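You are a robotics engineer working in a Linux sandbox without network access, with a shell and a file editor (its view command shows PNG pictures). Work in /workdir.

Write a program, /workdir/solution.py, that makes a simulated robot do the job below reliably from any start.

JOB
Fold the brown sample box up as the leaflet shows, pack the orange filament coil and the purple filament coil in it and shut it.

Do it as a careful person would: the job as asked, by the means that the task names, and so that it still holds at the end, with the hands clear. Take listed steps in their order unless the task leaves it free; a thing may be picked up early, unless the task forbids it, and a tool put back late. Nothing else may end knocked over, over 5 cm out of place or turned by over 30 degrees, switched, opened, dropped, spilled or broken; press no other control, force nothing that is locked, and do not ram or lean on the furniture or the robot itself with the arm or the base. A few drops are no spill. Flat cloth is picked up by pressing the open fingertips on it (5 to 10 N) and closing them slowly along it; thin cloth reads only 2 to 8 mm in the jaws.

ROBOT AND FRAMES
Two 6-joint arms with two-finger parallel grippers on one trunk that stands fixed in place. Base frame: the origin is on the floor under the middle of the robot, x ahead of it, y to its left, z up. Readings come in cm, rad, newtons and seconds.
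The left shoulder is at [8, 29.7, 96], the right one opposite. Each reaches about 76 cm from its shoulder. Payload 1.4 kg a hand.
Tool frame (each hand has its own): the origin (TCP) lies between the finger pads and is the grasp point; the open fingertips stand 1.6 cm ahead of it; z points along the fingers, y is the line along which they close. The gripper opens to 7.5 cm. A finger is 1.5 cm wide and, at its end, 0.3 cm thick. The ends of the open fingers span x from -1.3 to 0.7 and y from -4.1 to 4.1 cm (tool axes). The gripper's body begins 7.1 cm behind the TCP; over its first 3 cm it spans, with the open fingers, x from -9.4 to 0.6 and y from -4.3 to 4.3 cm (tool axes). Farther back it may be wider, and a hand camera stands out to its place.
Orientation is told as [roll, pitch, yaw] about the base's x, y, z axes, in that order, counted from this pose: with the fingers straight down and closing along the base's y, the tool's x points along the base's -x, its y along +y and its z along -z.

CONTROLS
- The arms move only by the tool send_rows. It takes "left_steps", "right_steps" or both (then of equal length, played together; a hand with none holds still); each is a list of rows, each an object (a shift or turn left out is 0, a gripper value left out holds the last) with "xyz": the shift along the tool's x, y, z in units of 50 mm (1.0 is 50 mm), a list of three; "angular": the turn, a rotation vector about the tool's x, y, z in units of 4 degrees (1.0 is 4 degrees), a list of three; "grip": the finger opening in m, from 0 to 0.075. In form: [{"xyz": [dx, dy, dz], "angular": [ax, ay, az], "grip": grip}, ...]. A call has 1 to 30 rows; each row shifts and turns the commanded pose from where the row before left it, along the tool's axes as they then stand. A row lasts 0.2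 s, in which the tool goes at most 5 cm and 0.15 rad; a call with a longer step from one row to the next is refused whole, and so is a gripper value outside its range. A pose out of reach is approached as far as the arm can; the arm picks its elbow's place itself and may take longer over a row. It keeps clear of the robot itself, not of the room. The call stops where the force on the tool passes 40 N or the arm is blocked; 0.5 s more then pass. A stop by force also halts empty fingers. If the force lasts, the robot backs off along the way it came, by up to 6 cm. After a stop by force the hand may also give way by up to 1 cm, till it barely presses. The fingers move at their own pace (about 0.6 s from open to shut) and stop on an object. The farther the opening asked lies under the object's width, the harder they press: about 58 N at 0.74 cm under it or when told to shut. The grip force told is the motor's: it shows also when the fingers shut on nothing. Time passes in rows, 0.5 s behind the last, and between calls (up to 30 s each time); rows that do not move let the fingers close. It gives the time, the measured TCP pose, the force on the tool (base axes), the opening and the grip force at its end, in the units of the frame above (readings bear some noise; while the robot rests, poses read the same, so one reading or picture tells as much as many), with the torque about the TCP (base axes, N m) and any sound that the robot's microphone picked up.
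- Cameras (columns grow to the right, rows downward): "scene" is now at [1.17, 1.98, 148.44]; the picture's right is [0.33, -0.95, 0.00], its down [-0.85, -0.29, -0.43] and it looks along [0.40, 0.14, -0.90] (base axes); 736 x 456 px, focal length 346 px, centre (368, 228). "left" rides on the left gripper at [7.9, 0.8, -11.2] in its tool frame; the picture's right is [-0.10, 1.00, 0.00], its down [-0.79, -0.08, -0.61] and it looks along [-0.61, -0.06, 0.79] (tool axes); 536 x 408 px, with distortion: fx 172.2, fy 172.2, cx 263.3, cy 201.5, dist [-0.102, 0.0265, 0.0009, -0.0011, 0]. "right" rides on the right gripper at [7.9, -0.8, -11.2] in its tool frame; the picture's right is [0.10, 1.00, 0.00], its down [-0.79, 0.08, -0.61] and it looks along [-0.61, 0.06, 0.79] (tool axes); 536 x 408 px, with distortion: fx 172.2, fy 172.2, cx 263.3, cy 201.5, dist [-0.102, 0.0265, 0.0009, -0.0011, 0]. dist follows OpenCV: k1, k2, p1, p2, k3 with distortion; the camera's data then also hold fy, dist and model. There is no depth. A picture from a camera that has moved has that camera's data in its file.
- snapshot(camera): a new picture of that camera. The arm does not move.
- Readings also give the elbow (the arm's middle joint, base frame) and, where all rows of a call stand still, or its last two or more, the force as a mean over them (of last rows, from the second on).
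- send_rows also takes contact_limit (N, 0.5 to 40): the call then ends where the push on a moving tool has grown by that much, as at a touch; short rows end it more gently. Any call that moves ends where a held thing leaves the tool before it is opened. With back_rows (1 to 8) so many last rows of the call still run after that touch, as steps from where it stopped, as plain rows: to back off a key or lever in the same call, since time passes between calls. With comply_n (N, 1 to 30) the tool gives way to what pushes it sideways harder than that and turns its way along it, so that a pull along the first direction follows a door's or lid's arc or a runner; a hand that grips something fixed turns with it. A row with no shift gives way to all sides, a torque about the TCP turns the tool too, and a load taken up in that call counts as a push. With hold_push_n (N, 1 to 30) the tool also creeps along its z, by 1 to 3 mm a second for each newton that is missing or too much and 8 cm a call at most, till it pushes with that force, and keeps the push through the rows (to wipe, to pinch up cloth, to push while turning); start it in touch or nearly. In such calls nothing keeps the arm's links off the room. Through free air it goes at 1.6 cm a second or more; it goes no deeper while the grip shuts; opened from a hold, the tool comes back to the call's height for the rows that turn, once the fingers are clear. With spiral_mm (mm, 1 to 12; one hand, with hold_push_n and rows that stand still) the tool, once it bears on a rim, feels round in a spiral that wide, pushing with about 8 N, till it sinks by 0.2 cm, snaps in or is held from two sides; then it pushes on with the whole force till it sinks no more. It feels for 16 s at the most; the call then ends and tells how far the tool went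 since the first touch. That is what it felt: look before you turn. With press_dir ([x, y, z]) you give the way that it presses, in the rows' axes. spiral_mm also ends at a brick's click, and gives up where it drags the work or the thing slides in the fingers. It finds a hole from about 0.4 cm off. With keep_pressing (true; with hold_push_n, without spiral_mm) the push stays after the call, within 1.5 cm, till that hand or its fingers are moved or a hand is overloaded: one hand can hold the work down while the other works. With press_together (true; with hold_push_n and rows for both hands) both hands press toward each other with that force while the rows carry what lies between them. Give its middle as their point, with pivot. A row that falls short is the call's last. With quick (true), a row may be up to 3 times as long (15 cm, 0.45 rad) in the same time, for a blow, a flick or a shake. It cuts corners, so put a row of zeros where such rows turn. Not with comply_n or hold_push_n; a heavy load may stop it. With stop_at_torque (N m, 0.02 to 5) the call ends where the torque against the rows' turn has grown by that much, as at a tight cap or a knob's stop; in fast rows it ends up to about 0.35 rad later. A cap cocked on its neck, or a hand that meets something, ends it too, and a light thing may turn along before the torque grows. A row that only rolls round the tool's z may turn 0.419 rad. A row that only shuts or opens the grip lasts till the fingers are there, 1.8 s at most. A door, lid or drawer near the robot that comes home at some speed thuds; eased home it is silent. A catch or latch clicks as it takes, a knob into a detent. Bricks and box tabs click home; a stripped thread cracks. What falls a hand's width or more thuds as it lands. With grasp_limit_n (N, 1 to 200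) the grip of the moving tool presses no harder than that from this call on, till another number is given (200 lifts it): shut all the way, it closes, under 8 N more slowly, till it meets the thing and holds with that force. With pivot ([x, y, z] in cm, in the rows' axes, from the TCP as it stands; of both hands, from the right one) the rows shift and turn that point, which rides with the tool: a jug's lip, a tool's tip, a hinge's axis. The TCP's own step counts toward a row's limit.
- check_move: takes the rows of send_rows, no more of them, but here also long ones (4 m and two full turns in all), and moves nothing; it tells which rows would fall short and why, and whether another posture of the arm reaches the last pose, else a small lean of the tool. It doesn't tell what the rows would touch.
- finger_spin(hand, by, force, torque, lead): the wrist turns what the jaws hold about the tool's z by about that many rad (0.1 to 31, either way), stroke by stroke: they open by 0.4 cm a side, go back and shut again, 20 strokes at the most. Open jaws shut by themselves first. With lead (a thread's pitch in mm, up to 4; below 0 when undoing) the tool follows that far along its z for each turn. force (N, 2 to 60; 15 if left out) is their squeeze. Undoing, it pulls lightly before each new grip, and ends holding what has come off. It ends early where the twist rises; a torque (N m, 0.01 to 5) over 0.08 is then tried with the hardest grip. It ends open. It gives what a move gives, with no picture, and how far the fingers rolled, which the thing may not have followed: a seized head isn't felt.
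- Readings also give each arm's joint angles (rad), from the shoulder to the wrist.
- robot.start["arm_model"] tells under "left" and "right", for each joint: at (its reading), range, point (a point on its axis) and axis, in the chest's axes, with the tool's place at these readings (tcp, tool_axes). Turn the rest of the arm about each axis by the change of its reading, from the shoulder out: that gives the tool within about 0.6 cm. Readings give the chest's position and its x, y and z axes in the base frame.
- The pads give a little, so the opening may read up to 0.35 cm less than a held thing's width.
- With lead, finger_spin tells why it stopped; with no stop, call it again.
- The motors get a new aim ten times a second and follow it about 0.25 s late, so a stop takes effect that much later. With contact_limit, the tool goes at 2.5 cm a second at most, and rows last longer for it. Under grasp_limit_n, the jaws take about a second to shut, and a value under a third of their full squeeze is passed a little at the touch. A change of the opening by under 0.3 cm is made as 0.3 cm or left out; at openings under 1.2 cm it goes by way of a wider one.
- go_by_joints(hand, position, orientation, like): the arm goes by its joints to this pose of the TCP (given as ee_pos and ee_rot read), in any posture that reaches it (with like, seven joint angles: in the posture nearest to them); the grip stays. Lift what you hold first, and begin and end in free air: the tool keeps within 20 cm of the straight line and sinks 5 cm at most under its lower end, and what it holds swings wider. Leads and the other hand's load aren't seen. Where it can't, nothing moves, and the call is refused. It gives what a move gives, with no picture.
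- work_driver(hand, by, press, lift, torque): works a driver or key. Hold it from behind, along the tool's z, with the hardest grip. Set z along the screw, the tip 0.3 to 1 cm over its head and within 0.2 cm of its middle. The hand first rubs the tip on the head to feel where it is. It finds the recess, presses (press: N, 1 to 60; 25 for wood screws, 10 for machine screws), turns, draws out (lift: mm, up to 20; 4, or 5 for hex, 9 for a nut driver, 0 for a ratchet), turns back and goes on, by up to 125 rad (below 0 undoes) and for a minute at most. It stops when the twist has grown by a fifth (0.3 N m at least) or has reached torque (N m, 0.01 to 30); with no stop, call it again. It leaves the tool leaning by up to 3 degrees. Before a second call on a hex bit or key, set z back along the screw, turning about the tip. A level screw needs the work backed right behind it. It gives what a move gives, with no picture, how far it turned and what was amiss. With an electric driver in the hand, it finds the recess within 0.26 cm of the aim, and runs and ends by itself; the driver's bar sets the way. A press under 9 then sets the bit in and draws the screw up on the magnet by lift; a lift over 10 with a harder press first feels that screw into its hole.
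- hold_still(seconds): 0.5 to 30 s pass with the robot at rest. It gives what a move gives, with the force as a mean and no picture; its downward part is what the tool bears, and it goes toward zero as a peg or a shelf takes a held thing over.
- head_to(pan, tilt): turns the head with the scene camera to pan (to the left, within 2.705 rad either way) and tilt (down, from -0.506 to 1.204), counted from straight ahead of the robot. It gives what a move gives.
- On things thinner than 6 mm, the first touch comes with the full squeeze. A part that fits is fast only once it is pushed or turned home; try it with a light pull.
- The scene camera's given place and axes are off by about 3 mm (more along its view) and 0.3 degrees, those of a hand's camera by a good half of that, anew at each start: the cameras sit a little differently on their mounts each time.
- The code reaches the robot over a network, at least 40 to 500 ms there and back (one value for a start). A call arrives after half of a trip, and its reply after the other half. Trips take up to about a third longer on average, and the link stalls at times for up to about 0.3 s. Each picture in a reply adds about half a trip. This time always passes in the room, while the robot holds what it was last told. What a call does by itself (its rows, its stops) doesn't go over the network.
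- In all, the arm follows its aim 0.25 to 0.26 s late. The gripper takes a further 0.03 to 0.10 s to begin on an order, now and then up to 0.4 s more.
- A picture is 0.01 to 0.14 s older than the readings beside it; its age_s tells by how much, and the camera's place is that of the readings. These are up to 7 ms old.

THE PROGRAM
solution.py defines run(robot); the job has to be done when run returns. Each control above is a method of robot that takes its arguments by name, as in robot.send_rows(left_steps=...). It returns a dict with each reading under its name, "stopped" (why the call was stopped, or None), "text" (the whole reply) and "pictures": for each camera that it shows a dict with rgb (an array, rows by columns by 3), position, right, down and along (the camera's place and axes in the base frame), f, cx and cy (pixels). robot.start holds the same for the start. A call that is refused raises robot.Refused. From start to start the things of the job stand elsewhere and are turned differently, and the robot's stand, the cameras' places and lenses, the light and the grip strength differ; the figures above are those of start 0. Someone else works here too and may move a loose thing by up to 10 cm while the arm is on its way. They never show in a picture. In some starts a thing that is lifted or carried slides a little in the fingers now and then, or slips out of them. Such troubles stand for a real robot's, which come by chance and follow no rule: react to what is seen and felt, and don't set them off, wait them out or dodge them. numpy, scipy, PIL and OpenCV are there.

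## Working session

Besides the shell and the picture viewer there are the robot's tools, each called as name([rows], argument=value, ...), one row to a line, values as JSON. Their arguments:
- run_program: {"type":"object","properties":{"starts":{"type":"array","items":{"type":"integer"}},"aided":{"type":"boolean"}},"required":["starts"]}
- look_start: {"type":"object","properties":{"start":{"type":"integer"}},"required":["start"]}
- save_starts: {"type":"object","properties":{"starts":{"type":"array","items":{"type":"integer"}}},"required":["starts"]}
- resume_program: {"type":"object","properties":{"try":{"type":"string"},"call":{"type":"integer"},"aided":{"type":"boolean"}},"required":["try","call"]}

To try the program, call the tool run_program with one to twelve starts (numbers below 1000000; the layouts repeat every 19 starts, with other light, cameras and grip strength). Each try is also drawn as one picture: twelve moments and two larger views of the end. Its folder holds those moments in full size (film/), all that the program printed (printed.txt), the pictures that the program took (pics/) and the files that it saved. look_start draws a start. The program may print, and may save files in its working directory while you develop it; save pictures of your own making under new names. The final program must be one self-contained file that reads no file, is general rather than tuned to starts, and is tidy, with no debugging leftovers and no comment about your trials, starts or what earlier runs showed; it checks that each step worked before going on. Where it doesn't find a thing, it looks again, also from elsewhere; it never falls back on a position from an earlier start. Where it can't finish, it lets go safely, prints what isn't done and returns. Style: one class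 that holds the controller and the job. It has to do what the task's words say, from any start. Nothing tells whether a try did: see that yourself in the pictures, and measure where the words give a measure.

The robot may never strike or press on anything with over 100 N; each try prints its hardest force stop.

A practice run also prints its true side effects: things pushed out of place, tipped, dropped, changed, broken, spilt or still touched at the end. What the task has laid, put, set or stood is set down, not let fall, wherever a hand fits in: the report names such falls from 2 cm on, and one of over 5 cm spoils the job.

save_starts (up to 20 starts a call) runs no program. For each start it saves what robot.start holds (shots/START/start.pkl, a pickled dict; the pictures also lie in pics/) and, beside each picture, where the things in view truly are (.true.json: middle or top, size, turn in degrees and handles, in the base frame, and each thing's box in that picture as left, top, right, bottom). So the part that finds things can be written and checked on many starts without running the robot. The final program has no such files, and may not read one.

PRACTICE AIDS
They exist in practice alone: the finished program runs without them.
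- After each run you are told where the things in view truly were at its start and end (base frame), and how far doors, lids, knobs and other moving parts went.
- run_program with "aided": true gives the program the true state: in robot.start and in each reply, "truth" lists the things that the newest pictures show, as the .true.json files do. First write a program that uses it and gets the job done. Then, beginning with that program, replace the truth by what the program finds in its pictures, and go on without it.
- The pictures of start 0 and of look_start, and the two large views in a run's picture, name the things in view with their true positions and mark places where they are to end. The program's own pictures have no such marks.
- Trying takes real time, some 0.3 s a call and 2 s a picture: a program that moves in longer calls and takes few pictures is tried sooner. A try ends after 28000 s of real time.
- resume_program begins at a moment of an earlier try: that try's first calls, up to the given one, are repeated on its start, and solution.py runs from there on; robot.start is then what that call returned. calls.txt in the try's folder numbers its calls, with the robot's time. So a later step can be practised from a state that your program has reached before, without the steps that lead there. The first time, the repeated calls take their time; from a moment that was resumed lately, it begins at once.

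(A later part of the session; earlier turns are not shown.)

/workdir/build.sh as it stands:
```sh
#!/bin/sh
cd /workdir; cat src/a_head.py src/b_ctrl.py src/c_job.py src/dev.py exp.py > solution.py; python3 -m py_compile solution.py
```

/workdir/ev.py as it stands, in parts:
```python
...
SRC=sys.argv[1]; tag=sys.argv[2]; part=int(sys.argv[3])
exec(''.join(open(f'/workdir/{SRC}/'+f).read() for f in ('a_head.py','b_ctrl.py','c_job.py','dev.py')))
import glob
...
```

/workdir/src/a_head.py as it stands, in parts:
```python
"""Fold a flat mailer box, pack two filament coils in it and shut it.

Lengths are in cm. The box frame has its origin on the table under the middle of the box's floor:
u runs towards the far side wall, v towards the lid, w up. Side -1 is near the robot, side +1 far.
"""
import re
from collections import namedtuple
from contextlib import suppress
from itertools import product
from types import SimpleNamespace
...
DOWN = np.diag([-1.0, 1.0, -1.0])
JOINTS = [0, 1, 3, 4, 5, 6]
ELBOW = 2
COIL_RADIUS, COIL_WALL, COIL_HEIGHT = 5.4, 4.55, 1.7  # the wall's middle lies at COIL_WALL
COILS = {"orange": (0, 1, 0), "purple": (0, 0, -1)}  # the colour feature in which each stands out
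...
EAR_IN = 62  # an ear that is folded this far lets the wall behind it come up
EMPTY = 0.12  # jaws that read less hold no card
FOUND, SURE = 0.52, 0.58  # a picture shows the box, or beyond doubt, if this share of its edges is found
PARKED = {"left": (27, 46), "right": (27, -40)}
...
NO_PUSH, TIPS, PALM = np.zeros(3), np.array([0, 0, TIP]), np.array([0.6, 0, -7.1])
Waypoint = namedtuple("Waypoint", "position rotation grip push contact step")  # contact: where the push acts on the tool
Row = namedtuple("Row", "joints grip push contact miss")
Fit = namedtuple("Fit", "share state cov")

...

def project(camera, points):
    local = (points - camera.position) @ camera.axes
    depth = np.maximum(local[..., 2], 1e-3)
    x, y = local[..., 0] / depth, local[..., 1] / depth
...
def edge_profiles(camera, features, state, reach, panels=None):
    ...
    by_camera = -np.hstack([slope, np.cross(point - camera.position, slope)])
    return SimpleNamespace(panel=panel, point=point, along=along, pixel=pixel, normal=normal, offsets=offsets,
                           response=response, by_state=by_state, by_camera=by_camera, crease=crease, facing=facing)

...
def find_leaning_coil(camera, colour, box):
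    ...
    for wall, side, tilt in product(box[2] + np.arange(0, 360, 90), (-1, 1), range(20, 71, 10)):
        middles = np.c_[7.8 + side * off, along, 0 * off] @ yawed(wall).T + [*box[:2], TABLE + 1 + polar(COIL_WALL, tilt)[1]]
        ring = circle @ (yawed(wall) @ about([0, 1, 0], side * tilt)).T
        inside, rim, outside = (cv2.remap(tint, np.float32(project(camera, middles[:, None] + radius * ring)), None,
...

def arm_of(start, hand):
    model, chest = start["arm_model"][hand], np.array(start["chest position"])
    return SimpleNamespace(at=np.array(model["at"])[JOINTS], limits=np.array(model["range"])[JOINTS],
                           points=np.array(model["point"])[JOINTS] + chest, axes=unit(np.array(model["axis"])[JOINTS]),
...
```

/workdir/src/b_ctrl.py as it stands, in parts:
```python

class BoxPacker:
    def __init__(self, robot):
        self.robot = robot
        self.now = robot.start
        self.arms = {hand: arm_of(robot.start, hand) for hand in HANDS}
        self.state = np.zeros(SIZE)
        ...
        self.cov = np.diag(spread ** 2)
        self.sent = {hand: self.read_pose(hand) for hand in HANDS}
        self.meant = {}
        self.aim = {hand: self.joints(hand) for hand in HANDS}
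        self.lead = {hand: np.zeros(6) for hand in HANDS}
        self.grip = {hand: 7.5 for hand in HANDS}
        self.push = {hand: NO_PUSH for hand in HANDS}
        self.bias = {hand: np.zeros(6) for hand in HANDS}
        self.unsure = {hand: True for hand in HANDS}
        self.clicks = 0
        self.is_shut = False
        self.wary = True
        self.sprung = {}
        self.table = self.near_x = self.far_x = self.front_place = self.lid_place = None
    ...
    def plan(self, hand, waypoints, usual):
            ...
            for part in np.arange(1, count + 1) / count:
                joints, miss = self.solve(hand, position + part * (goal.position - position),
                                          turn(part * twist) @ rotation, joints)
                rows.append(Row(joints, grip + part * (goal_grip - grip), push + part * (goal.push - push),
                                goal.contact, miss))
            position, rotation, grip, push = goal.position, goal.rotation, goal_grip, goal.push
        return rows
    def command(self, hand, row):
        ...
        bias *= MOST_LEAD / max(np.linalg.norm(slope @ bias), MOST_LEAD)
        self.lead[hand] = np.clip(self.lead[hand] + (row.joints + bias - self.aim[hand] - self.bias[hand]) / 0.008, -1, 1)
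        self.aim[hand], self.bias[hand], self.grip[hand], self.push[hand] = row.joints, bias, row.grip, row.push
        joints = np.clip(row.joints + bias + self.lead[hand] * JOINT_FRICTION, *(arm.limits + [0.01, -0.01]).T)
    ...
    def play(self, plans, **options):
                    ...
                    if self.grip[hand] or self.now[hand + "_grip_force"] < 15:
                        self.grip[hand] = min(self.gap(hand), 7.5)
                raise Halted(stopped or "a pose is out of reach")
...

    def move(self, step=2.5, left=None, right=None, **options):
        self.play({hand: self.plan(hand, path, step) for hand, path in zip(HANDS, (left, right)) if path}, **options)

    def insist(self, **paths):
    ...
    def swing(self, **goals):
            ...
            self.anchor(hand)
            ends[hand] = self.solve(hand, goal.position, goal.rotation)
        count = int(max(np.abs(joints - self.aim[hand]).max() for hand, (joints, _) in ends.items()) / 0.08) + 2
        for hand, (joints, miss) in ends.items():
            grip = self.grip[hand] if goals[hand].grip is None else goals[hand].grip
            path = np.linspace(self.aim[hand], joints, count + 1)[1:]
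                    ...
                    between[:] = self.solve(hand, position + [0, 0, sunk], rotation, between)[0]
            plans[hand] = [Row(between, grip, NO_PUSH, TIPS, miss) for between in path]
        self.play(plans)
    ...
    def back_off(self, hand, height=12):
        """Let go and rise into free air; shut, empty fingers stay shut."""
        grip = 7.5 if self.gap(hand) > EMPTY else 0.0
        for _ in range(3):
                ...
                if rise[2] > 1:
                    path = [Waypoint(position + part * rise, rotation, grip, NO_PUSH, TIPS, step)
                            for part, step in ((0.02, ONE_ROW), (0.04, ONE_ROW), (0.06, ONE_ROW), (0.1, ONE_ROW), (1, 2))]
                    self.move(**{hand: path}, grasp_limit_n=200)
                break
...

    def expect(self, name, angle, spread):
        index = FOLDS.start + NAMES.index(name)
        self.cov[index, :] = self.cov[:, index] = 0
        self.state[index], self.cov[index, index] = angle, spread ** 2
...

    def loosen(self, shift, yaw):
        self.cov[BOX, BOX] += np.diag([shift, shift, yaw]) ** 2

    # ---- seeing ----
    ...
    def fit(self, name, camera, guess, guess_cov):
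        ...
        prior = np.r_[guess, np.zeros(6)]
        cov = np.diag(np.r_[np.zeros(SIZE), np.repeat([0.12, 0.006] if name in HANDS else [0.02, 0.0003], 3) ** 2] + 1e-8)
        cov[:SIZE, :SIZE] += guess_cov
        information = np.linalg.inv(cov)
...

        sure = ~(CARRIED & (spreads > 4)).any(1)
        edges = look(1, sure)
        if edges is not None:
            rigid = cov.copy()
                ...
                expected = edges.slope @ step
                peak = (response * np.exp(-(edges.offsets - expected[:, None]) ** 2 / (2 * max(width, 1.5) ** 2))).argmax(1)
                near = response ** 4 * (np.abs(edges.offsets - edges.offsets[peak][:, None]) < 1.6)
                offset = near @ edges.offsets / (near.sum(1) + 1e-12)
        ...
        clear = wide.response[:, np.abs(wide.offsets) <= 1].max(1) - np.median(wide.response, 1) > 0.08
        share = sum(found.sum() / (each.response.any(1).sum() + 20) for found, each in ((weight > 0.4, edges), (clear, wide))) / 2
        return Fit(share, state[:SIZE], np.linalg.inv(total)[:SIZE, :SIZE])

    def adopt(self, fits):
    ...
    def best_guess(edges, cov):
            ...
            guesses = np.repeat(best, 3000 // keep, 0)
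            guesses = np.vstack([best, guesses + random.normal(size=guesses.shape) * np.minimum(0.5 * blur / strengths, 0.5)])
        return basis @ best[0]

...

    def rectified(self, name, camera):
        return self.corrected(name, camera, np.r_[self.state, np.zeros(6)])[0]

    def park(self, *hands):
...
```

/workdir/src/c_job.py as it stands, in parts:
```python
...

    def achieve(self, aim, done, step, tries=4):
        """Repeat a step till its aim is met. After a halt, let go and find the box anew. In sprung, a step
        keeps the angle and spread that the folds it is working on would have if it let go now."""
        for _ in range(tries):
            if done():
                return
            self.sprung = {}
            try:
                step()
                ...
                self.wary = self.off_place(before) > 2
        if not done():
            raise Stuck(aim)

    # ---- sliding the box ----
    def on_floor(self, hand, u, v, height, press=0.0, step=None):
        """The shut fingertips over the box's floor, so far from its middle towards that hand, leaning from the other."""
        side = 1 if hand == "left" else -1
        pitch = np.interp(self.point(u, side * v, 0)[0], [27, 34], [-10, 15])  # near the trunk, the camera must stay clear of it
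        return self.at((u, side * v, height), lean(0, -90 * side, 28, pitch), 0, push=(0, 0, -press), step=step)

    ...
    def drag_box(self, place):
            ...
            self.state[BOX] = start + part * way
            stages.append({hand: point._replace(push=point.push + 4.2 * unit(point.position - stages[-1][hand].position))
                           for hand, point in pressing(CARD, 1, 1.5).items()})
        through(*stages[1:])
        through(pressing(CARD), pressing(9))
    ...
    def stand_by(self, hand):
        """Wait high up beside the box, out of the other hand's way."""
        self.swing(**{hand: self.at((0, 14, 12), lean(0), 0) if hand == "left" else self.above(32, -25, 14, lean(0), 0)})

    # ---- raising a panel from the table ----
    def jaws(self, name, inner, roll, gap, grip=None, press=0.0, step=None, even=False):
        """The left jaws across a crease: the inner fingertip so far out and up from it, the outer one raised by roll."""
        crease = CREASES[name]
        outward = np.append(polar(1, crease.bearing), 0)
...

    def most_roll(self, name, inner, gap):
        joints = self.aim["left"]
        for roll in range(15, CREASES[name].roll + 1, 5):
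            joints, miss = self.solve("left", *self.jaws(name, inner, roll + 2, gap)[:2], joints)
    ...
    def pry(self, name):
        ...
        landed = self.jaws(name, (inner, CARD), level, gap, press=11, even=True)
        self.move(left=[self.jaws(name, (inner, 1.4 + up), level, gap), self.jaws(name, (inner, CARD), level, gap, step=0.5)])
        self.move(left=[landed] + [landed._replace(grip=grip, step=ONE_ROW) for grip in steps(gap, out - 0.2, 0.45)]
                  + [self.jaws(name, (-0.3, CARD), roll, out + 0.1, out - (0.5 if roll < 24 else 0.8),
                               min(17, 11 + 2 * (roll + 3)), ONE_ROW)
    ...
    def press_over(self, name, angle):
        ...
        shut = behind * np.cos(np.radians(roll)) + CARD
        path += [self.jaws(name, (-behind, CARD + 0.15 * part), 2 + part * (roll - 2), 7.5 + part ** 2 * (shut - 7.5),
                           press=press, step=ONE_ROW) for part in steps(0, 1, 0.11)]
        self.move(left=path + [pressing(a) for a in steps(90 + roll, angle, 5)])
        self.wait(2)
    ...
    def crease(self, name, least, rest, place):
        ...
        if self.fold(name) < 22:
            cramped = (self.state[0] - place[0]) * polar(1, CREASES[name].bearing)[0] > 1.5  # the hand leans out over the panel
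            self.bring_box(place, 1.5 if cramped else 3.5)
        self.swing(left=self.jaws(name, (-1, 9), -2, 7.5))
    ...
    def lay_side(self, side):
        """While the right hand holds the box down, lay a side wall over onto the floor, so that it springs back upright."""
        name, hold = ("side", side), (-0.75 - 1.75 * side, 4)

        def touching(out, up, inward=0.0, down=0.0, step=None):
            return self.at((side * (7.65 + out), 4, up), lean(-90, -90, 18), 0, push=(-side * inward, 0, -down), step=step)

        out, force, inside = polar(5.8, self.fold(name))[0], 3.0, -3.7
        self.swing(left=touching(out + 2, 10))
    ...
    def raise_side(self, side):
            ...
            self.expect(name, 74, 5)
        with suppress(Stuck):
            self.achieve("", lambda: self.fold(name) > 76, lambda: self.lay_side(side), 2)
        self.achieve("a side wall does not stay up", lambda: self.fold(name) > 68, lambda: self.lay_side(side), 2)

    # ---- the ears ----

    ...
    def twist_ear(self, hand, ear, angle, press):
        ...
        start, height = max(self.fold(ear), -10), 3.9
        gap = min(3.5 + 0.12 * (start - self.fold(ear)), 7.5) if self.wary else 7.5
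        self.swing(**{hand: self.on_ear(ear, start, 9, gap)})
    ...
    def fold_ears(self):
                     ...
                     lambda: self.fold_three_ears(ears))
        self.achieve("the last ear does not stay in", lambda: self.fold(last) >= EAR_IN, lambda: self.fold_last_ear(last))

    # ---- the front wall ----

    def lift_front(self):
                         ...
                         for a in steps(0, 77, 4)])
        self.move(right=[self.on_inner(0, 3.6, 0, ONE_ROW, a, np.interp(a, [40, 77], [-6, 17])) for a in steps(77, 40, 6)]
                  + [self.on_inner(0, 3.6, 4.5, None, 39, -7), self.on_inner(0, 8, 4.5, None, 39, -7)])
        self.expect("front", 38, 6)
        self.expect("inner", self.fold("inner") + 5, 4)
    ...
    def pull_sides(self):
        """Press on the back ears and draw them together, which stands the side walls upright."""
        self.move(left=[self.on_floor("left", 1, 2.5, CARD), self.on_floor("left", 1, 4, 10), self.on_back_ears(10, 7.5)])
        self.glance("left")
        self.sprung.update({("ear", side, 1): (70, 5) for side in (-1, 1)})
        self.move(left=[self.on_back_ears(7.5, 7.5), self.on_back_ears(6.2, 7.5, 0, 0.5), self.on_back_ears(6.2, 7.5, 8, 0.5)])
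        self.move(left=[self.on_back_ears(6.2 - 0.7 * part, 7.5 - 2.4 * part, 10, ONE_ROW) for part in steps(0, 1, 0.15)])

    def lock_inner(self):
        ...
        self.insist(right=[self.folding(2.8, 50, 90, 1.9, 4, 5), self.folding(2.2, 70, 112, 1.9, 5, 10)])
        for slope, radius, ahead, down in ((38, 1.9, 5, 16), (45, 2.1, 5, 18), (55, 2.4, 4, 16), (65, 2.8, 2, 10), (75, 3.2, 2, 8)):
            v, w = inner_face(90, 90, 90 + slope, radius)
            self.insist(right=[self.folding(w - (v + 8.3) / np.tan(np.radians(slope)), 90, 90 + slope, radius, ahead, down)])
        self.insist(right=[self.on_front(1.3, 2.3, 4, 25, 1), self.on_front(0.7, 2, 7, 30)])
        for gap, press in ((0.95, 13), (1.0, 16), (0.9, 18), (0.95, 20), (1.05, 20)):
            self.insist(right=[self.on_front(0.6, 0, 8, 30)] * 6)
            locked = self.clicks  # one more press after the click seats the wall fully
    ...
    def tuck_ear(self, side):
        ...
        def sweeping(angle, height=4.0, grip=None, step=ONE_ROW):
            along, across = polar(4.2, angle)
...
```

```bash
cd /workdir && rm -rf src_074 && cp -r src src_074 && python3 - <<'E'
from ed import sub
sub('a_head.py',[
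('''"""Fold a flat mailer box, pack two filament coils in it and shut it.

Lengths are in cm. The box frame has its origin on the table under the middle of the box's floor:
u runs towards the far side wall, v towards the lid, w up. Side -1 is near the robot, side +1 far.
"""''','''"""Fold a flat mailer box, pack two filament coils in it and shut it.

A jointed model of the box is laid on the pictures of the head and hand cameras. That gives the box's place, the
angle of every fold and the errors of both arms, and all moves are planned from this estimate.

Lengths are in cm, forces in N and, apart from the joints, angles in degrees. The box frame has its origin on the
table under the middle of the box's floor: u runs towards the far side wall, v towards the lid, w up.
Side -1 is near the robot, side +1 far; end -1 is at the front wall, end +1 at the back wall.
"""'''),
('''JOINTS = [0, 1, 3, 4, 5, 6]
ELBOW = 2
''','''JOINTS = [0, 1, 3, 4, 5, 6]  # the readings of the six joints that move
ELBOW = 2
'''),
('''EMPTY = 0.12  # jaws that read less hold no card
''','''OPEN = 7.5
EMPTY = 0.12  # jaws that read less hold no card
COIL_GRIP = (1.1, 2.6)  # jaws that hold a coil's wall read between these
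'''),
('''Waypoint = namedtuple("Waypoint", "position rotation grip push contact step")  # contact: where the push acts on the tool
Row = namedtuple("Row", "joints grip push contact miss")
''','''
# A pose with the jaws' opening, the force to push with, where that acts on the tool, and the step of a row.
Waypoint = namedtuple("Waypoint", "position rotation grip push contact step")
Row = namedtuple("Row", "joints grip push contact")
'''),
('''        middles = np.c_[7.8 + side * off, along, 0 * off] @ yawed(wall).T + [*box[:2], TABLE + 1 + polar(COIL_WALL, tilt)[1]]
''','''        height = TABLE + 1 + polar(COIL_WALL, tilt)[1]
        middles = np.c_[7.8 + side * off, along, 0 * off] @ yawed(wall).T + [*box[:2], height]
'''),
('''def project(camera, points):
''','''def project(camera, points):
    """The pixels of points in the base frame."""
'''),
('''def arm_of(start, hand):
''','''def arm_of(start, hand):
    """The arm's chain in the base frame."""
'''),
])
sub('b_ctrl.py',[
('''class BoxPacker:
    def __init__(self, robot):
''','''class BoxPacker:
    """Drives the arms, keeps the estimate and does the job."""

    def __init__(self, robot):
'''),
('''        self.sent = {hand: self.read_pose(hand) for hand in HANDS}
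        self.meant = {}
        self.aim = {hand: self.joints(hand) for hand in HANDS}
        self.lead = {hand: np.zeros(6) for hand in HANDS}
        self.grip = {hand: 7.5 for hand in HANDS}
        self.push = {hand: NO_PUSH for hand in HANDS}
        self.bias = {hand: np.zeros(6) for hand in HANDS}
        self.unsure = {hand: True for hand in HANDS}
        self.clicks = 0
        self.is_shut = False
        self.wary = True
''','''        self.sent = {hand: self.read_pose(hand) for hand in HANDS}  # the pose that the robot was last told
        self.unsure = {hand: True for hand in HANDS}  # whether its commanded pose may be another by now
        self.meant = {}  # the pose and grip at the end of the last plan
        self.aim = {hand: self.joints(hand) for hand in HANDS}
        self.lead = {hand: np.zeros(6) for hand in HANDS}  # the way in which each joint last went
        self.bias = {hand: np.zeros(6) for hand in HANDS}  # how far the joints are led to make the push
        self.grip = {hand: OPEN for hand in HANDS}
        self.push = {hand: NO_PUSH for hand in HANDS}
        self.clicks = 0
        self.is_shut = False
        self.wary = True  # false when the head has just seen the things where the hand's camera missed them
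'''),
('''                joints, miss = self.solve(hand, position + part * (goal.position - position),
                                          turn(part * twist) @ rotation, joints)
                rows.append(Row(joints, grip + part * (goal_grip - grip), push + part * (goal.push - push),
                                goal.contact, miss))
''','''                joints = self.solve(hand, position + part * (goal.position - position),
                                    turn(part * twist) @ rotation, joints)[0]
                rows.append(Row(joints, grip + part * (goal_grip - grip), push + part * (goal.push - push), goal.contact))
'''.replace("push + part * (goal.push - push), goal.contact))","push + part * (goal.push - push),\n                                goal.contact))")),
('''        self.lead[hand] = np.clip(self.lead[hand] + (row.joints + bias - self.aim[hand] - self.bias[hand]) / 0.008, -1, 1)
''','''        change = row.joints + bias - self.aim[hand] - self.bias[hand]
        self.lead[hand] = np.clip(self.lead[hand] + change / 0.008, -1, 1)
'''),
("self.grip[hand] = min(self.gap(hand), 7.5)","self.grip[hand] = min(self.gap(hand), OPEN)"),
('''            ends[hand] = self.solve(hand, goal.position, goal.rotation)
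        count = int(max(np.abs(joints - self.aim[hand]).max() for hand, (joints, _) in ends.items()) / 0.08) + 2
        for hand, (joints, miss) in ends.items():
''','''            ends[hand] = self.solve(hand, goal.position, goal.rotation)[0]
        count = int(max(np.abs(joints - self.aim[hand]).max() for hand, joints in ends.items()) / 0.08) + 2
        for hand, joints in ends.items():
'''),
("Row(between, grip, NO_PUSH, TIPS, miss)","Row(between, grip, NO_PUSH, TIPS)"),
("grip = 7.5 if self.gap(hand) > EMPTY else 0.0","grip = OPEN if self.gap(hand) > EMPTY else 0.0"),
('''                    path = [Waypoint(position + part * rise, rotation, grip, NO_PUSH, TIPS, step)
                            for part, step in ((0.02, ONE_ROW), (0.04, ONE_ROW), (0.06, ONE_ROW), (0.1, ONE_ROW), (1, 2))]
''','''                    path = [Waypoint(position + part * rise, rotation, grip, NO_PUSH, TIPS, ONE_ROW if part < 1 else 2)
                            for part in (0.02, 0.04, 0.06, 0.1, 1)]
'''),
('''    def move(self, step=2.5, left=None, right=None, **options):
''','''    def move(self, step=2.5, left=None, right=None, **options):
        """Take one or both hands through their waypoints."""
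'''),
('''    def expect(self, name, angle, spread):
''','''    def expect(self, name, angle, spread):
        """Set a fold's estimate to what a move should have made of it, for the next picture to check."""
'''),
('''    def loosen(self, shift, yaw):
''','''    def loosen(self, shift, yaw):
        """Allow that the box has slid by about so much."""
'''),
('''        cov = np.diag(np.r_[np.zeros(SIZE), np.repeat([0.12, 0.006] if name in HANDS else [0.02, 0.0003], 3) ** 2] + 1e-8)
''','''        unexplained = np.repeat([0.12, 0.006] if name in HANDS else [0.02, 0.0003], 3)
        cov = np.diag(np.r_[np.zeros(SIZE), unexplained ** 2] + 1e-8)
'''),
('''        sure = ~(CARRIED & (spreads > 4)).any(1)
        edges = look(1, sure)
''','''        # Place the panels whose folds are known, then search each doubtful fold, then refine all together.
        sure = ~(CARRIED & (spreads > 4)).any(1)
        edges = look(1, sure)
'''),
('''                peak = (response * np.exp(-(edges.offsets - expected[:, None]) ** 2 / (2 * max(width, 1.5) ** 2))).argmax(1)
''','''                window = np.exp(-(edges.offsets - expected[:, None]) ** 2 / (2 * max(width, 1.5) ** 2))
                peak = (response * window).argmax(1)
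'''),
('''        share = sum(found.sum() / (each.response.any(1).sum() + 20) for found, each in ((weight > 0.4, edges), (clear, wide))) / 2
''','''        share = sum(found.sum() / (each.response.any(1).sum() + 20)
                    for found, each in ((weight > 0.4, edges), (clear, wide))) / 2
'''),
('''            guesses = np.vstack([best, guesses + random.normal(size=guesses.shape) * np.minimum(0.5 * blur / strengths, 0.5)])
''','''            scatter = random.normal(size=guesses.shape) * np.minimum(0.5 * blur / strengths, 0.5)
            guesses = np.vstack([best, guesses + scatter])
'''),
('''    def rectified(self, name, camera):
''','''    def rectified(self, name, camera):
        """The camera where it truly is by the estimate."""
'''),
])
import re
s=open('src/c_job.py').read()
a,b=s.split('    # ---- the ears ----')
a=re.sub(r'(?<![\d.])7\.5(?!\d)','OPEN',a)
b=b.replace("(start - self.fold(ear)), 7.5) if self.wary else 7.5","(start - self.fold(ear)), OPEN) if self.wary else OPEN").replace("+ 2 * CARD, 7.5)","+ 2 * CARD, OPEN)")
b=b.replace('self.check_grasp("right", 1.1, 2.6)','self.check_grasp("right", *COIL_GRIP)').replace('if 1.1 < self.gap("right") < 2.6 and','if COIL_GRIP[0] < self.gap("right") < COIL_GRIP[1] and')
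open('src/c_job.py','w').write(a+'    # ---- the ears ----'+b)
sub('c_job.py',[
('''        """The shut fingertips over the box's floor, so far from its middle towards that hand, leaning from the other."""
''','''        """The shut fingertips over the box's floor, v from its middle towards that hand, leaning from the other."""
'''),
('''        pitch = np.interp(self.point(u, side * v, 0)[0], [27, 34], [-10, 15])  # near the trunk, the camera must stay clear of it
''','''        pitch = np.interp(self.point(u, side * v, 0)[0], [27, 34], [-10, 15])  # keeps the camera clear of the trunk
'''),
('''            stages.append({hand: point._replace(push=point.push + 4.2 * unit(point.position - stages[-1][hand].position))
                           for hand, point in pressing(CARD, 1, 1.5).items()})
''','''            stages.append({hand: goal._replace(push=goal.push + 4.2 * unit(goal.position - stages[-1][hand].position))
                           for hand, goal in pressing(CARD, 1, 1.5).items()})
'''),
('''        self.swing(**{hand: self.at((0, 14, 12), lean(0), 0) if hand == "left" else self.above(32, -25, 14, lean(0), 0)})
''','''        goal = self.at((0, 14, 12), lean(0), 0) if hand == "left" else self.above(32, -25, 14, lean(0), 0)
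        self.swing(**{hand: goal})
'''),
('''        """The left jaws across a crease: the inner fingertip so far out and up from it, the outer one raised by roll."""
''','''        """The left jaws across a crease: the inner fingertip so far out and up from it, the outer raised by roll."""
'''),
('''    def most_roll(self, name, inner, gap):
''','''    def most_roll(self, name, inner, gap):
        """How far the left arm can roll its jaws at this crease."""
'''),
('''        self.move(left=[self.jaws(name, (inner, 1.4 + up), level, gap), self.jaws(name, (inner, CARD), level, gap, step=0.5)])
''','''        self.move(left=[self.jaws(name, (inner, 1.4 + up), level, gap),
                        self.jaws(name, (inner, CARD), level, gap, step=0.5)])
'''),
('''        path = [self.jaws(name, (out - 6, up + 1.5), 0, OPEN), self.jaws(name, (out - 6, up - depth + 0.3), 0, OPEN, step=1)]
''','''        path = [self.jaws(name, (out - 6, up + 1.5), 0, OPEN),
                self.jaws(name, (out - 6, up - depth + 0.3), 0, OPEN, step=1)]
'''),
('''                  + [self.jaws(name, (out - 5, up - 1.5), 0, OPEN, step=1), self.jaws(name, (out - 5, up + 1.5), 0, OPEN)])
''','''                  + [self.jaws(name, (out - 5, up - 1.5), 0, OPEN, step=1),
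                     self.jaws(name, (out - 5, up + 1.5), 0, OPEN)])
'''),
('''        path = [self.jaws(name, (-behind, up + 1.5), 2, OPEN), self.jaws(name, (-behind, CARD), 2, OPEN, step=1.2),
''','''        path = [self.jaws(name, (-behind, up + 1.5), 2, OPEN),
                self.jaws(name, (-behind, CARD), 2, OPEN, step=1.2),
'''),
('''        path += [self.jaws(name, (-behind, CARD + 0.15 * part), 2 + part * (roll - 2), OPEN + part ** 2 * (shut - OPEN),
                           press=press, step=ONE_ROW) for part in steps(0, 1, 0.11)]
''','''        path += [self.jaws(name, (-behind, CARD + 0.15 * part), 2 + part * (roll - 2),
                           OPEN + part ** 2 * (shut - OPEN), press=press, step=ONE_ROW) for part in steps(0, 1, 0.11)]
'''),
('''                        self.jaws(name, (-behind, CARD), 2, OPEN, step=1), self.jaws(name, (-behind, width + 1.5), 2, OPEN)])
''','''                        self.jaws(name, (-behind, CARD), 2, OPEN, step=1),
                        self.jaws(name, (-behind, width + 1.5), 2, OPEN)])
'''),
('''            cramped = (self.state[0] - place[0]) * polar(1, CREASES[name].bearing)[0] > 1.5  # the hand leans out over the panel
''','''            cramped = (self.state[0] - place[0]) * polar(1, CREASES[name].bearing)[0] > 1.5  # no room to roll the hand
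'''),
('''        """While the right hand holds the box down, lay a side wall over onto the floor, so that it springs back upright."""
''','''        """While the right hand holds the box down, lay a side wall far over, so that it springs back upright."""
'''),
('''            return self.at((side * (7.65 + out), 4, up), lean(-90, -90, 18), 0, push=(-side * inward, 0, -down), step=step)
''','''            return self.at((side * (7.65 + out), 4, up), lean(-90, -90, 18), 0,
                           push=(-side * inward, 0, -down), step=step)
'''),
('''        with suppress(Stuck):
            self.achieve("", lambda: self.fold(name) > 76, lambda: self.lay_side(side), 2)
''','''        self.attempt(lambda: self.fold(name) > 76, lambda: self.lay_side(side), 2)
'''),
('''            with suppress(Stuck):
                self.achieve("", lambda: self.room(self.coils[colour]) > -0.3, lambda: self.put_aside(colour), tries=3)
''','''            self.attempt(lambda: self.room(self.coils[colour]) > -0.3, lambda: self.put_aside(colour), 3)
'''),
('''        with suppress(Stuck):
            self.achieve("", lambda: min(map(self.fold, ears)) >= 86, self.tuck_ears, 2)
''','''        self.attempt(lambda: min(map(self.fold, ears)) >= 86, self.tuck_ears, 2)
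'''),
('''    def achieve(self, aim, done, step, tries=4):
        """Repeat a step till its aim is met. After a halt, let go and find the box anew. In sprung, a step
        keeps the angle and spread that the folds it is working on would have if it let go now."""
''','''    def attempt(self, done, step, tries):
        """Repeat a step till its aim is met, and tell whether it is. After a halt, let go and find the box anew.

        In sprung, a step keeps the angle and spread that the folds it is working on would have if it let go now."""
'''),
('''            if done():
                return
            self.sprung = {}
''','''            if done():
                return True
            self.sprung = {}
'''),
('''        if not done():
            raise Stuck(aim)
''','''        return done()

    def achieve(self, failure, done, step, tries=4):
        """Attempt a step without which the job cannot go on."""
        if not self.attempt(done, step, tries):
            raise Stuck(failure)
'''),
('''        self.achieve("the last ear does not stay in", lambda: self.fold(last) >= EAR_IN, lambda: self.fold_last_ear(last))
''','''        self.achieve("the last ear does not stay in", lambda: self.fold(last) >= EAR_IN,
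                     lambda: self.fold_last_ear(last))
'''),
('''        self.move(right=[self.on_inner(0, 3.6, 0, ONE_ROW, a, np.interp(a, [40, 77], [-6, 17])) for a in steps(77, 40, 6)]
''','''        self.move(right=[self.on_inner(0, 3.6, 0, ONE_ROW, a, np.interp(a, [40, 77], [-6, 17]))
                         for a in steps(77, 40, 6)]
'''),
('''        self.move(left=[self.on_floor("left", 1, 2.5, CARD), self.on_floor("left", 1, 4, 10), self.on_back_ears(10, 7.5)])
''','''        self.move(left=[self.on_floor("left", 1, 2.5, CARD), self.on_floor("left", 1, 4, 10),
                        self.on_back_ears(10, OPEN)])
'''),
('''        self.move(left=[self.on_back_ears(7.5, 7.5), self.on_back_ears(6.2, 7.5, 0, 0.5), self.on_back_ears(6.2, 7.5, 8, 0.5)])
        self.move(left=[self.on_back_ears(6.2 - 0.7 * part, 7.5 - 2.4 * part, 10, ONE_ROW) for part in steps(0, 1, 0.15)])
''','''        self.move(left=[self.on_back_ears(7.5, OPEN), self.on_back_ears(6.2, OPEN, 0, 0.5),
                        self.on_back_ears(6.2, OPEN, 8, 0.5)])
        self.move(left=[self.on_back_ears(6.2 - 0.7 * part, OPEN - 2.4 * part, 10, ONE_ROW)
                        for part in steps(0, 1, 0.15)])
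'''),
('''        for slope, radius, ahead, down in ((38, 1.9, 5, 16), (45, 2.1, 5, 18), (55, 2.4, 4, 16), (65, 2.8, 2, 10), (75, 3.2, 2, 8)):
            v, w = inner_face(90, 90, 90 + slope, radius)
            self.insist(right=[self.folding(w - (v + 8.3) / np.tan(np.radians(slope)), 90, 90 + slope, radius, ahead, down)])
''','''        for slope, radius, ahead, down in ((38, 1.9, 5, 16), (45, 2.1, 5, 18), (55, 2.4, 4, 16),
                                           (65, 2.8, 2, 10), (75, 3.2, 2, 8)):
            v, w = inner_face(90, 90, 90 + slope, radius)
            height = w - (v + 8.3) / np.tan(np.radians(slope))
            self.insist(right=[self.folding(height, 90, 90 + slope, radius, ahead, down)])
'''),
('''                  + [self.on_flap(30, start + 28, 3, 4.5), self.on_flap(30, start + 28, 8, 4.5), self.on_flap(30, 0, 11, 4.5)])
''','''                  + [self.on_flap(30, start + 28, 3, 4.5), self.on_flap(30, start + 28, 8, 4.5),
                     self.on_flap(30, 0, 11, 4.5)])
'''),
('''        self.move(left=[self.nudging("left", lid_face(a, lid + 4, np.interp(a, [30, 70], [13, 7])), 52, (-1.5, 0), ONE_ROW)
                        for a in np.r_[steps(max(back - 8, 7), 93, 4), 93, 93]])
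''','''        self.move(left=[self.nudging("left", lid_face(a, lid + 4, np.interp(a, [30, 70], [13, 7])), 52,
                                     (-1.5, 0), ONE_ROW) for a in np.r_[steps(max(back - 8, 7), 93, 4), 93, 93]])
'''),
('''        for back, lid, radius, roll, force, dip in ((back, 0, 6, 62, 1, 0), (65, 8, 5, 62, 2, 5), (80, 10, 4.6, 60, 3, 10),
                                                    (90, 18, 4.5, 56, 3, 20), (90, 32, 4.8, 52, 3, 25), (90, 46, 5.4, 47, 2.5, 30)):
            self.move(left=[self.nudging("left", lid_face(back, max(lid, rest), radius), roll, -polar(force, dip), 0.6)],
                      right=[self.nudging("right", (-8.55, 4.6), 52, (0.4 * polar(force, dip)[0], 0))])
''','''        stages = ((back, 0, 6, 62, 1, 0), (65, 8, 5, 62, 2, 5), (80, 10, 4.6, 60, 3, 10),
                  (90, 18, 4.5, 56, 3, 20), (90, 32, 4.8, 52, 3, 25), (90, 46, 5.4, 47, 2.5, 30))
        for back, lid, radius, roll, force, dip in stages:
            push = polar(force, dip)
            self.move(left=[self.nudging("left", lid_face(back, max(lid, rest), radius), roll, -push, 0.6)],
                      right=[self.nudging("right", (-8.55, 4.6), 52, (0.4 * push[0], 0))])
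'''),
('''        for lid, flap, push, force in ((start, rest + 12, (1, 0), 2), (start, 98, (2, 0), 2.5), (start + 1, 114, (2.5, 0), 3),
                                       (71, 112, (2.5, -0.5), 4), (76, 106, (2, -1), 5)):
''','''        stages = ((start, rest + 12, (1, 0), 2), (start, 98, (2, 0), 2.5), (start + 1, 114, (2.5, 0), 3),
                  (71, 112, (2.5, -0.5), 4), (76, 106, (2, -1), 5))
        for lid, flap, push, force in stages:
'''),
('''    def press_lid(self):
''','''    def press_lid(self):
        """Press the lid home with both hands, let go, and give it time to spring back."""
'''),
('''        self.move(right=[pressing(90, 0), self.nudging("right", (-5.5, 8), 30, step=0.5), self.nudging("right", (-14, 14), 45)])
''','''        self.move(right=[pressing(90, 0), self.nudging("right", (-5.5, 8), 30, step=0.5),
                         self.nudging("right", (-14, 14), 45)])
'''),
('''        return self.above(*(middle + polar(COIL_WALL, bearing - 90)), height, lean(bearing, pitch=pitch), grip, step, press)
''','''        x, y = middle + polar(COIL_WALL, bearing - 90)
        return self.above(x, y, height, lean(bearing, pitch=pitch), grip, step, press)
'''),
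('''        """The bearing of a place from the right shoulder, and the least pitch that reaches a coil there with a bent elbow."""
''','''        """A place's bearing from the right shoulder, and the least pitch that reaches it with a bent elbow."""
'''),
('''        """Go over a coil, see where it lies now, and lift it by its wall; gives its place and the hand's bearing and pitch."""
''','''        """See where a coil lies now and lift it by its wall; gives its place and the hand's bearing and pitch."""
'''),
('''        self.reach("right", [self.over_coil(*grasp, 8, 5.5), self.on_coil(*grasp, 4), self.on_coil(*grasp, 0.3, step=1)])
''','''        self.reach("right", [self.over_coil(*grasp, 8, 5.5), self.on_coil(*grasp, 4),
                             self.on_coil(*grasp, 0.3, step=1)])
'''),
('''        self.insist(right=[self.on_coil(*place, base + 2, step=1.5), self.on_coil(*place, base + 0.3, step=0.7, press=2)])
        self.move(right=[self.on_coil(*place, base + 0.3, 2.7)] * 3 + [self.on_coil(*place, 10, step=1.5)], grasp_limit_n=200)
''','''        self.insist(right=[self.on_coil(*place, base + 2, step=1.5),
                           self.on_coil(*place, base + 0.3, step=0.7, press=2)])
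        self.move(right=[self.on_coil(*place, base + 0.3, 2.7)] * 3 + [self.on_coil(*place, 10, step=1.5)],
                  grasp_limit_n=200)
'''),
('''        """The free room round a coil at this place, to the box and to where it and the right fingers will be at work."""
''','''        """The free room round a coil at this place, to the box and to where it and the right fingers will be."""
'''),
('''        box = np.vstack([SIDES[name][0] @ rotation[:2, :2].T + shift[:2] for name, rotation, shift in zip(NAMES, rotations, shifts)])
''','''        box = np.vstack([SIDES[name][0] @ rotation[:2, :2].T + shift[:2]
                         for name, rotation, shift in zip(NAMES, rotations, shifts)])
'''),
('''        zones = [[(a, b) for a in xs for b in (low, 60)]
                 for xs, low in (((self.far_x - 14, self.near_x + 14), -4), ((x - 11.5, x + 11.5), y - 16.5), ((x - 2, x + 7), y - 22))]
''','''        zones = [list(product((self.far_x - 14, self.near_x + 14), (-4, 60))),
                 list(product((x - 11.5, x + 11.5), (y - 16.5, 60))), list(product((x - 2, x + 7), (y - 22, 60)))]
'''),
('''        spot = min((np.array([x, y]) for x in np.arange(self.table.near + 6, 58) for y in np.arange(self.table.right + 3.5, 0)), key=cost)
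''','''        spots = product(np.arange(self.table.near + 6, 58), np.arange(self.table.right + 3.5, 0))
        spot = min(map(np.array, spots), key=cost)
'''),
('''    def clear_coils(self):
''','''    def clear_coils(self):
        """Put aside the coils that lie where the box is to be folded."""
'''),
('''        off = self.off_middle(colour)
        path = [(off, 11, 2.5), (off, base + 0.6, 1.5), (-2.9 * unit(off), base + 0.6, 0.6), (np.zeros(2), base + 1, 1), (np.zeros(2), 10, 2.5)]
        points = [self.at((*(COIL_PLACE + place), height), lean(0, pitch=20), 0, step=step) for place, height, step in path]
        self.swing(right=points[0])
        self.move(right=points[1:])
''','''        def within(off, height, step=None):
            return self.at((*(COIL_PLACE + off), height), lean(0, pitch=20), 0, step=step)

        start = self.off_middle(colour)
        self.swing(right=within(start, 11))
        self.move(right=[within(start, base + 0.6, 1.5), within(-2.9 * unit(start), base + 0.6, 0.6),
                         within(0, base + 1, 1), within(0, 10)])
'''),
('''    def pack_coil(self, colour, base):
''','''    def pack_coil(self, colour, base):
        """Lay a coil in the box, on what lies so high. If the box has been moved, the coil is put back first."""
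'''),
('''        self.state[BOX] = 40, 10, 0
''','''        self.state[BOX] = 40, 10, 0  # the search of the table takes the blank's outline from any place in view
'''),
('''    def fold_up(self):
''','''    def fold_up(self):
        """Follow the leaflet. The inner wall is creased first, as it is the handle by which the box is held."""
'''),
('''    def work(self):
''','''    def work(self):
        """Do the whole job, and end with the hands clear."""
'''),
])
sub('dev.py',[
("        miss=max(r.miss for rows in plans.values() for r in rows)\n","        miss=0\n"),
("""    def achieve(s,aim,done,step,*a,**k):
""","""    def attempt(s,done,step,*a,**k):
        f=traceback.extract_stack(); aim=[x.name for x in f if x.name not in('achieve','attempt','raise_panel')][-1]
"""),
("""        try: BoxPacker.achieve(s,aim,done,traced,*a,**k)
        except Stuck as e: s.p(f'STUCK {s.n} {e}'); raise
        s.p(f"DONE {s.n} t={s.now['clock']:.0f}",aim[:32],'|',s.truth_text())
""","""        try: ok=BoxPacker.attempt(s,done,traced,*a,**k)
        except Stuck as e: s.p(f'STUCK {s.n} {e}'); raise
        s.p(f"{'DONE' if ok else 'STUCK'} {s.n} t={s.now['clock']:.0f}",aim[:32],'|',s.truth_text()); return ok
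""")])
E
cat > final.sh <<'E'
#!/bin/sh
cd /workdir
{ cat src/a_head.py src/b_ctrl.py src/c_job.py | grep -v '# DEV$' | python3 -c "
import sys
s=sys.stdin.read()
old='''along=along, pixel=pixel, normal=normal, offsets=offsets,
                           response=response, by_state=by_state, by_camera=by_camera, crease=crease, facing=facing)'''
new='''along=along, crease=crease, facing=facing, offsets=offsets,
                           response=response, by_state=by_state, by_camera=by_camera)'''
assert old in s
sys.stdout.write(s.replace(old,new))"
printf '\n\ndef run(robot):\n    BoxPacker(robot).work()\n'; } > solution.py
python3 -m py_compile solution.py
E
sh final.sh; awk 'length>120{print FILENAME": "FNR": "length": "$0}' solution.py; wc solution.py; grep -n "7\.5" solution.py; cat dry.py | head -n 40
```

```text
 1765 11105 93501 solution.py
31:OPEN = 7.5
1246:        self.pinch("right", [self.on_inner(u, 7.5, 4.5), self.on_inner(u, 3.6, 4.5, 1.2)])
1347:        self.move(left=[self.on_back_ears(7.5, OPEN), self.on_back_ears(6.2, OPEN, 0, 0.5),
1421:        self.move(right=[self.on_front(7.5, 3.5, step=2), self.on_front(1.5, 3.5, step=1.2), self.on_front(1.5, 0.9),
1683:        if np.abs(self.off_middle(colour)).max() < 7.5:
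from ld import *
import collections
class Fake:
    class Refused(Exception): pass
    def __init__(s,n): s.start=pickle.load(open(f'/workdir/shots/{n}/start.pkl','rb')); s.now=dict(s.start); s.t=0; s.n=0
    def reply(s):
        b=s.b; r=dict(s.now,stopped=None,text='',clock=s.t); s.n+=1
        for h in HANDS:
            j=np.zeros(7); j[JOINTS]=b.aim[h]; r[h+'_joint angles']=j; r[h+'_finger_gap']=b.grip[h]
            p,R=forward(b.arms[h],b.aim[h])[:2]; r[h+'_ee_pos']=p; r[h+'_ee_rot']=Rotation.from_matrix(R@DOWN).as_euler('xyz')
        s.now=r; return r
    def send_rows(s,**k): s.t+=.8+.2*len(k.get('left_steps') or k['right_steps']); return s.reply()
    def go_by_joints(s,**k): s.t+=1; return s.reply()
    def hold_still(s,seconds): s.t+=seconds; return s.reply()
    def head_to(s,pan,tilt): s.now['head pan, tilt']=[pan,tilt]; return s.reply()
    def snapshot(s,camera): s.n+=1; return s.start
class Dry(BoxPacker):
    def track(s,name,cam): return True
    def locate(s,t):
        if s.table is None: return BoxPacker.locate(s,t)
        print('   LOCATE',traceback.format_exc()[-300:]); raise Stuck('x')
    def check_grasp(s,*a): pass
    def find_coils(s,*c):
        if not s.coils: BoxPacker.find_coils(s,*c)
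        s.park('right')
    def lock_inner(s): s.clicks=2; BoxPacker.lock_inner(s)
    def take_coil(s,c):
        s.wary=False; s.cur=c; keep=globals()['find_coil']; globals()['find_coil']=lambda *a:None
        try: return BoxPacker.take_coil(s,c)
        finally: globals()['find_coil']=keep
    def set_coil(s,m,b,p,base):
        if base==0: print('   put',s.cur,vec(s.coils[s.cur]),'->',vec(m),p)
        s.coils[s.cur]=np.array(m); BoxPacker.set_coil(s,m,b,p,base)
    def check_coil(s,*a): pass
    def lid_lies_level(s): return True
    def review(s,name,angle,*a): BoxPacker.review(s,name,angle+(5 if angle<22 else 0),*a)
    def play(s,plans,**k):
        for h,rows in plans.items():
            m=max(r.miss for r in rows)
            if m>.5:
```

```bash
cd /workdir && cat > rep.py <<'E'
import sys,pickle,json,numpy as np,cv2
cv2.setNumThreads(1)
def calls(src,log):
    g={}; exec(src,g); out=[]
    class End(BaseException): pass
    class R:
        class Refused(Exception): pass
        start=log[0]['reply']; i=0
        def __getattr__(s,name):
            def f(**kw):
                out.append((name,json.dumps(kw,default=float))); s.i+=1
                if s.i>=len(log) or log[s.i]['call']!=name: raise End
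                return log[s.i]['reply']
            return f
    try: g['BoxPacker'](R()).work()
    except End: pass
    return out
for run in sys.argv[2:]:
    log=pickle.load(open(f'runs/{run}/log.pkl','rb'))
    a=calls(''.join(open(sys.argv[1]+'/'+f).read() for f in('a_head.py','b_ctrl.py','c_job.py')),log); b=calls(open('solution.py').read(),log)
    print(run,len(log),len(a),len(b),'same' if a==b else ('differ at',[i for i,(x,y) in enumerate(zip(a,b)) if x!=y][:3]),flush=True)
E
python3 rep.py src_074 070_start502 070_start547 070_start615 070_start669 & python3 rep.py src_074 070_start568 070_start590 070_start627 070_start655; wait
```

```text
070_start568 382 334 334 same
070_start502 382 334 334 same
070_start590 403 355 355 same
070_start547 398 350 350 same
070_start627 411 183 183 same
070_start615 387 339 339 same
070_start655 413 365 365 same
070_start669 411 183 183 same
```

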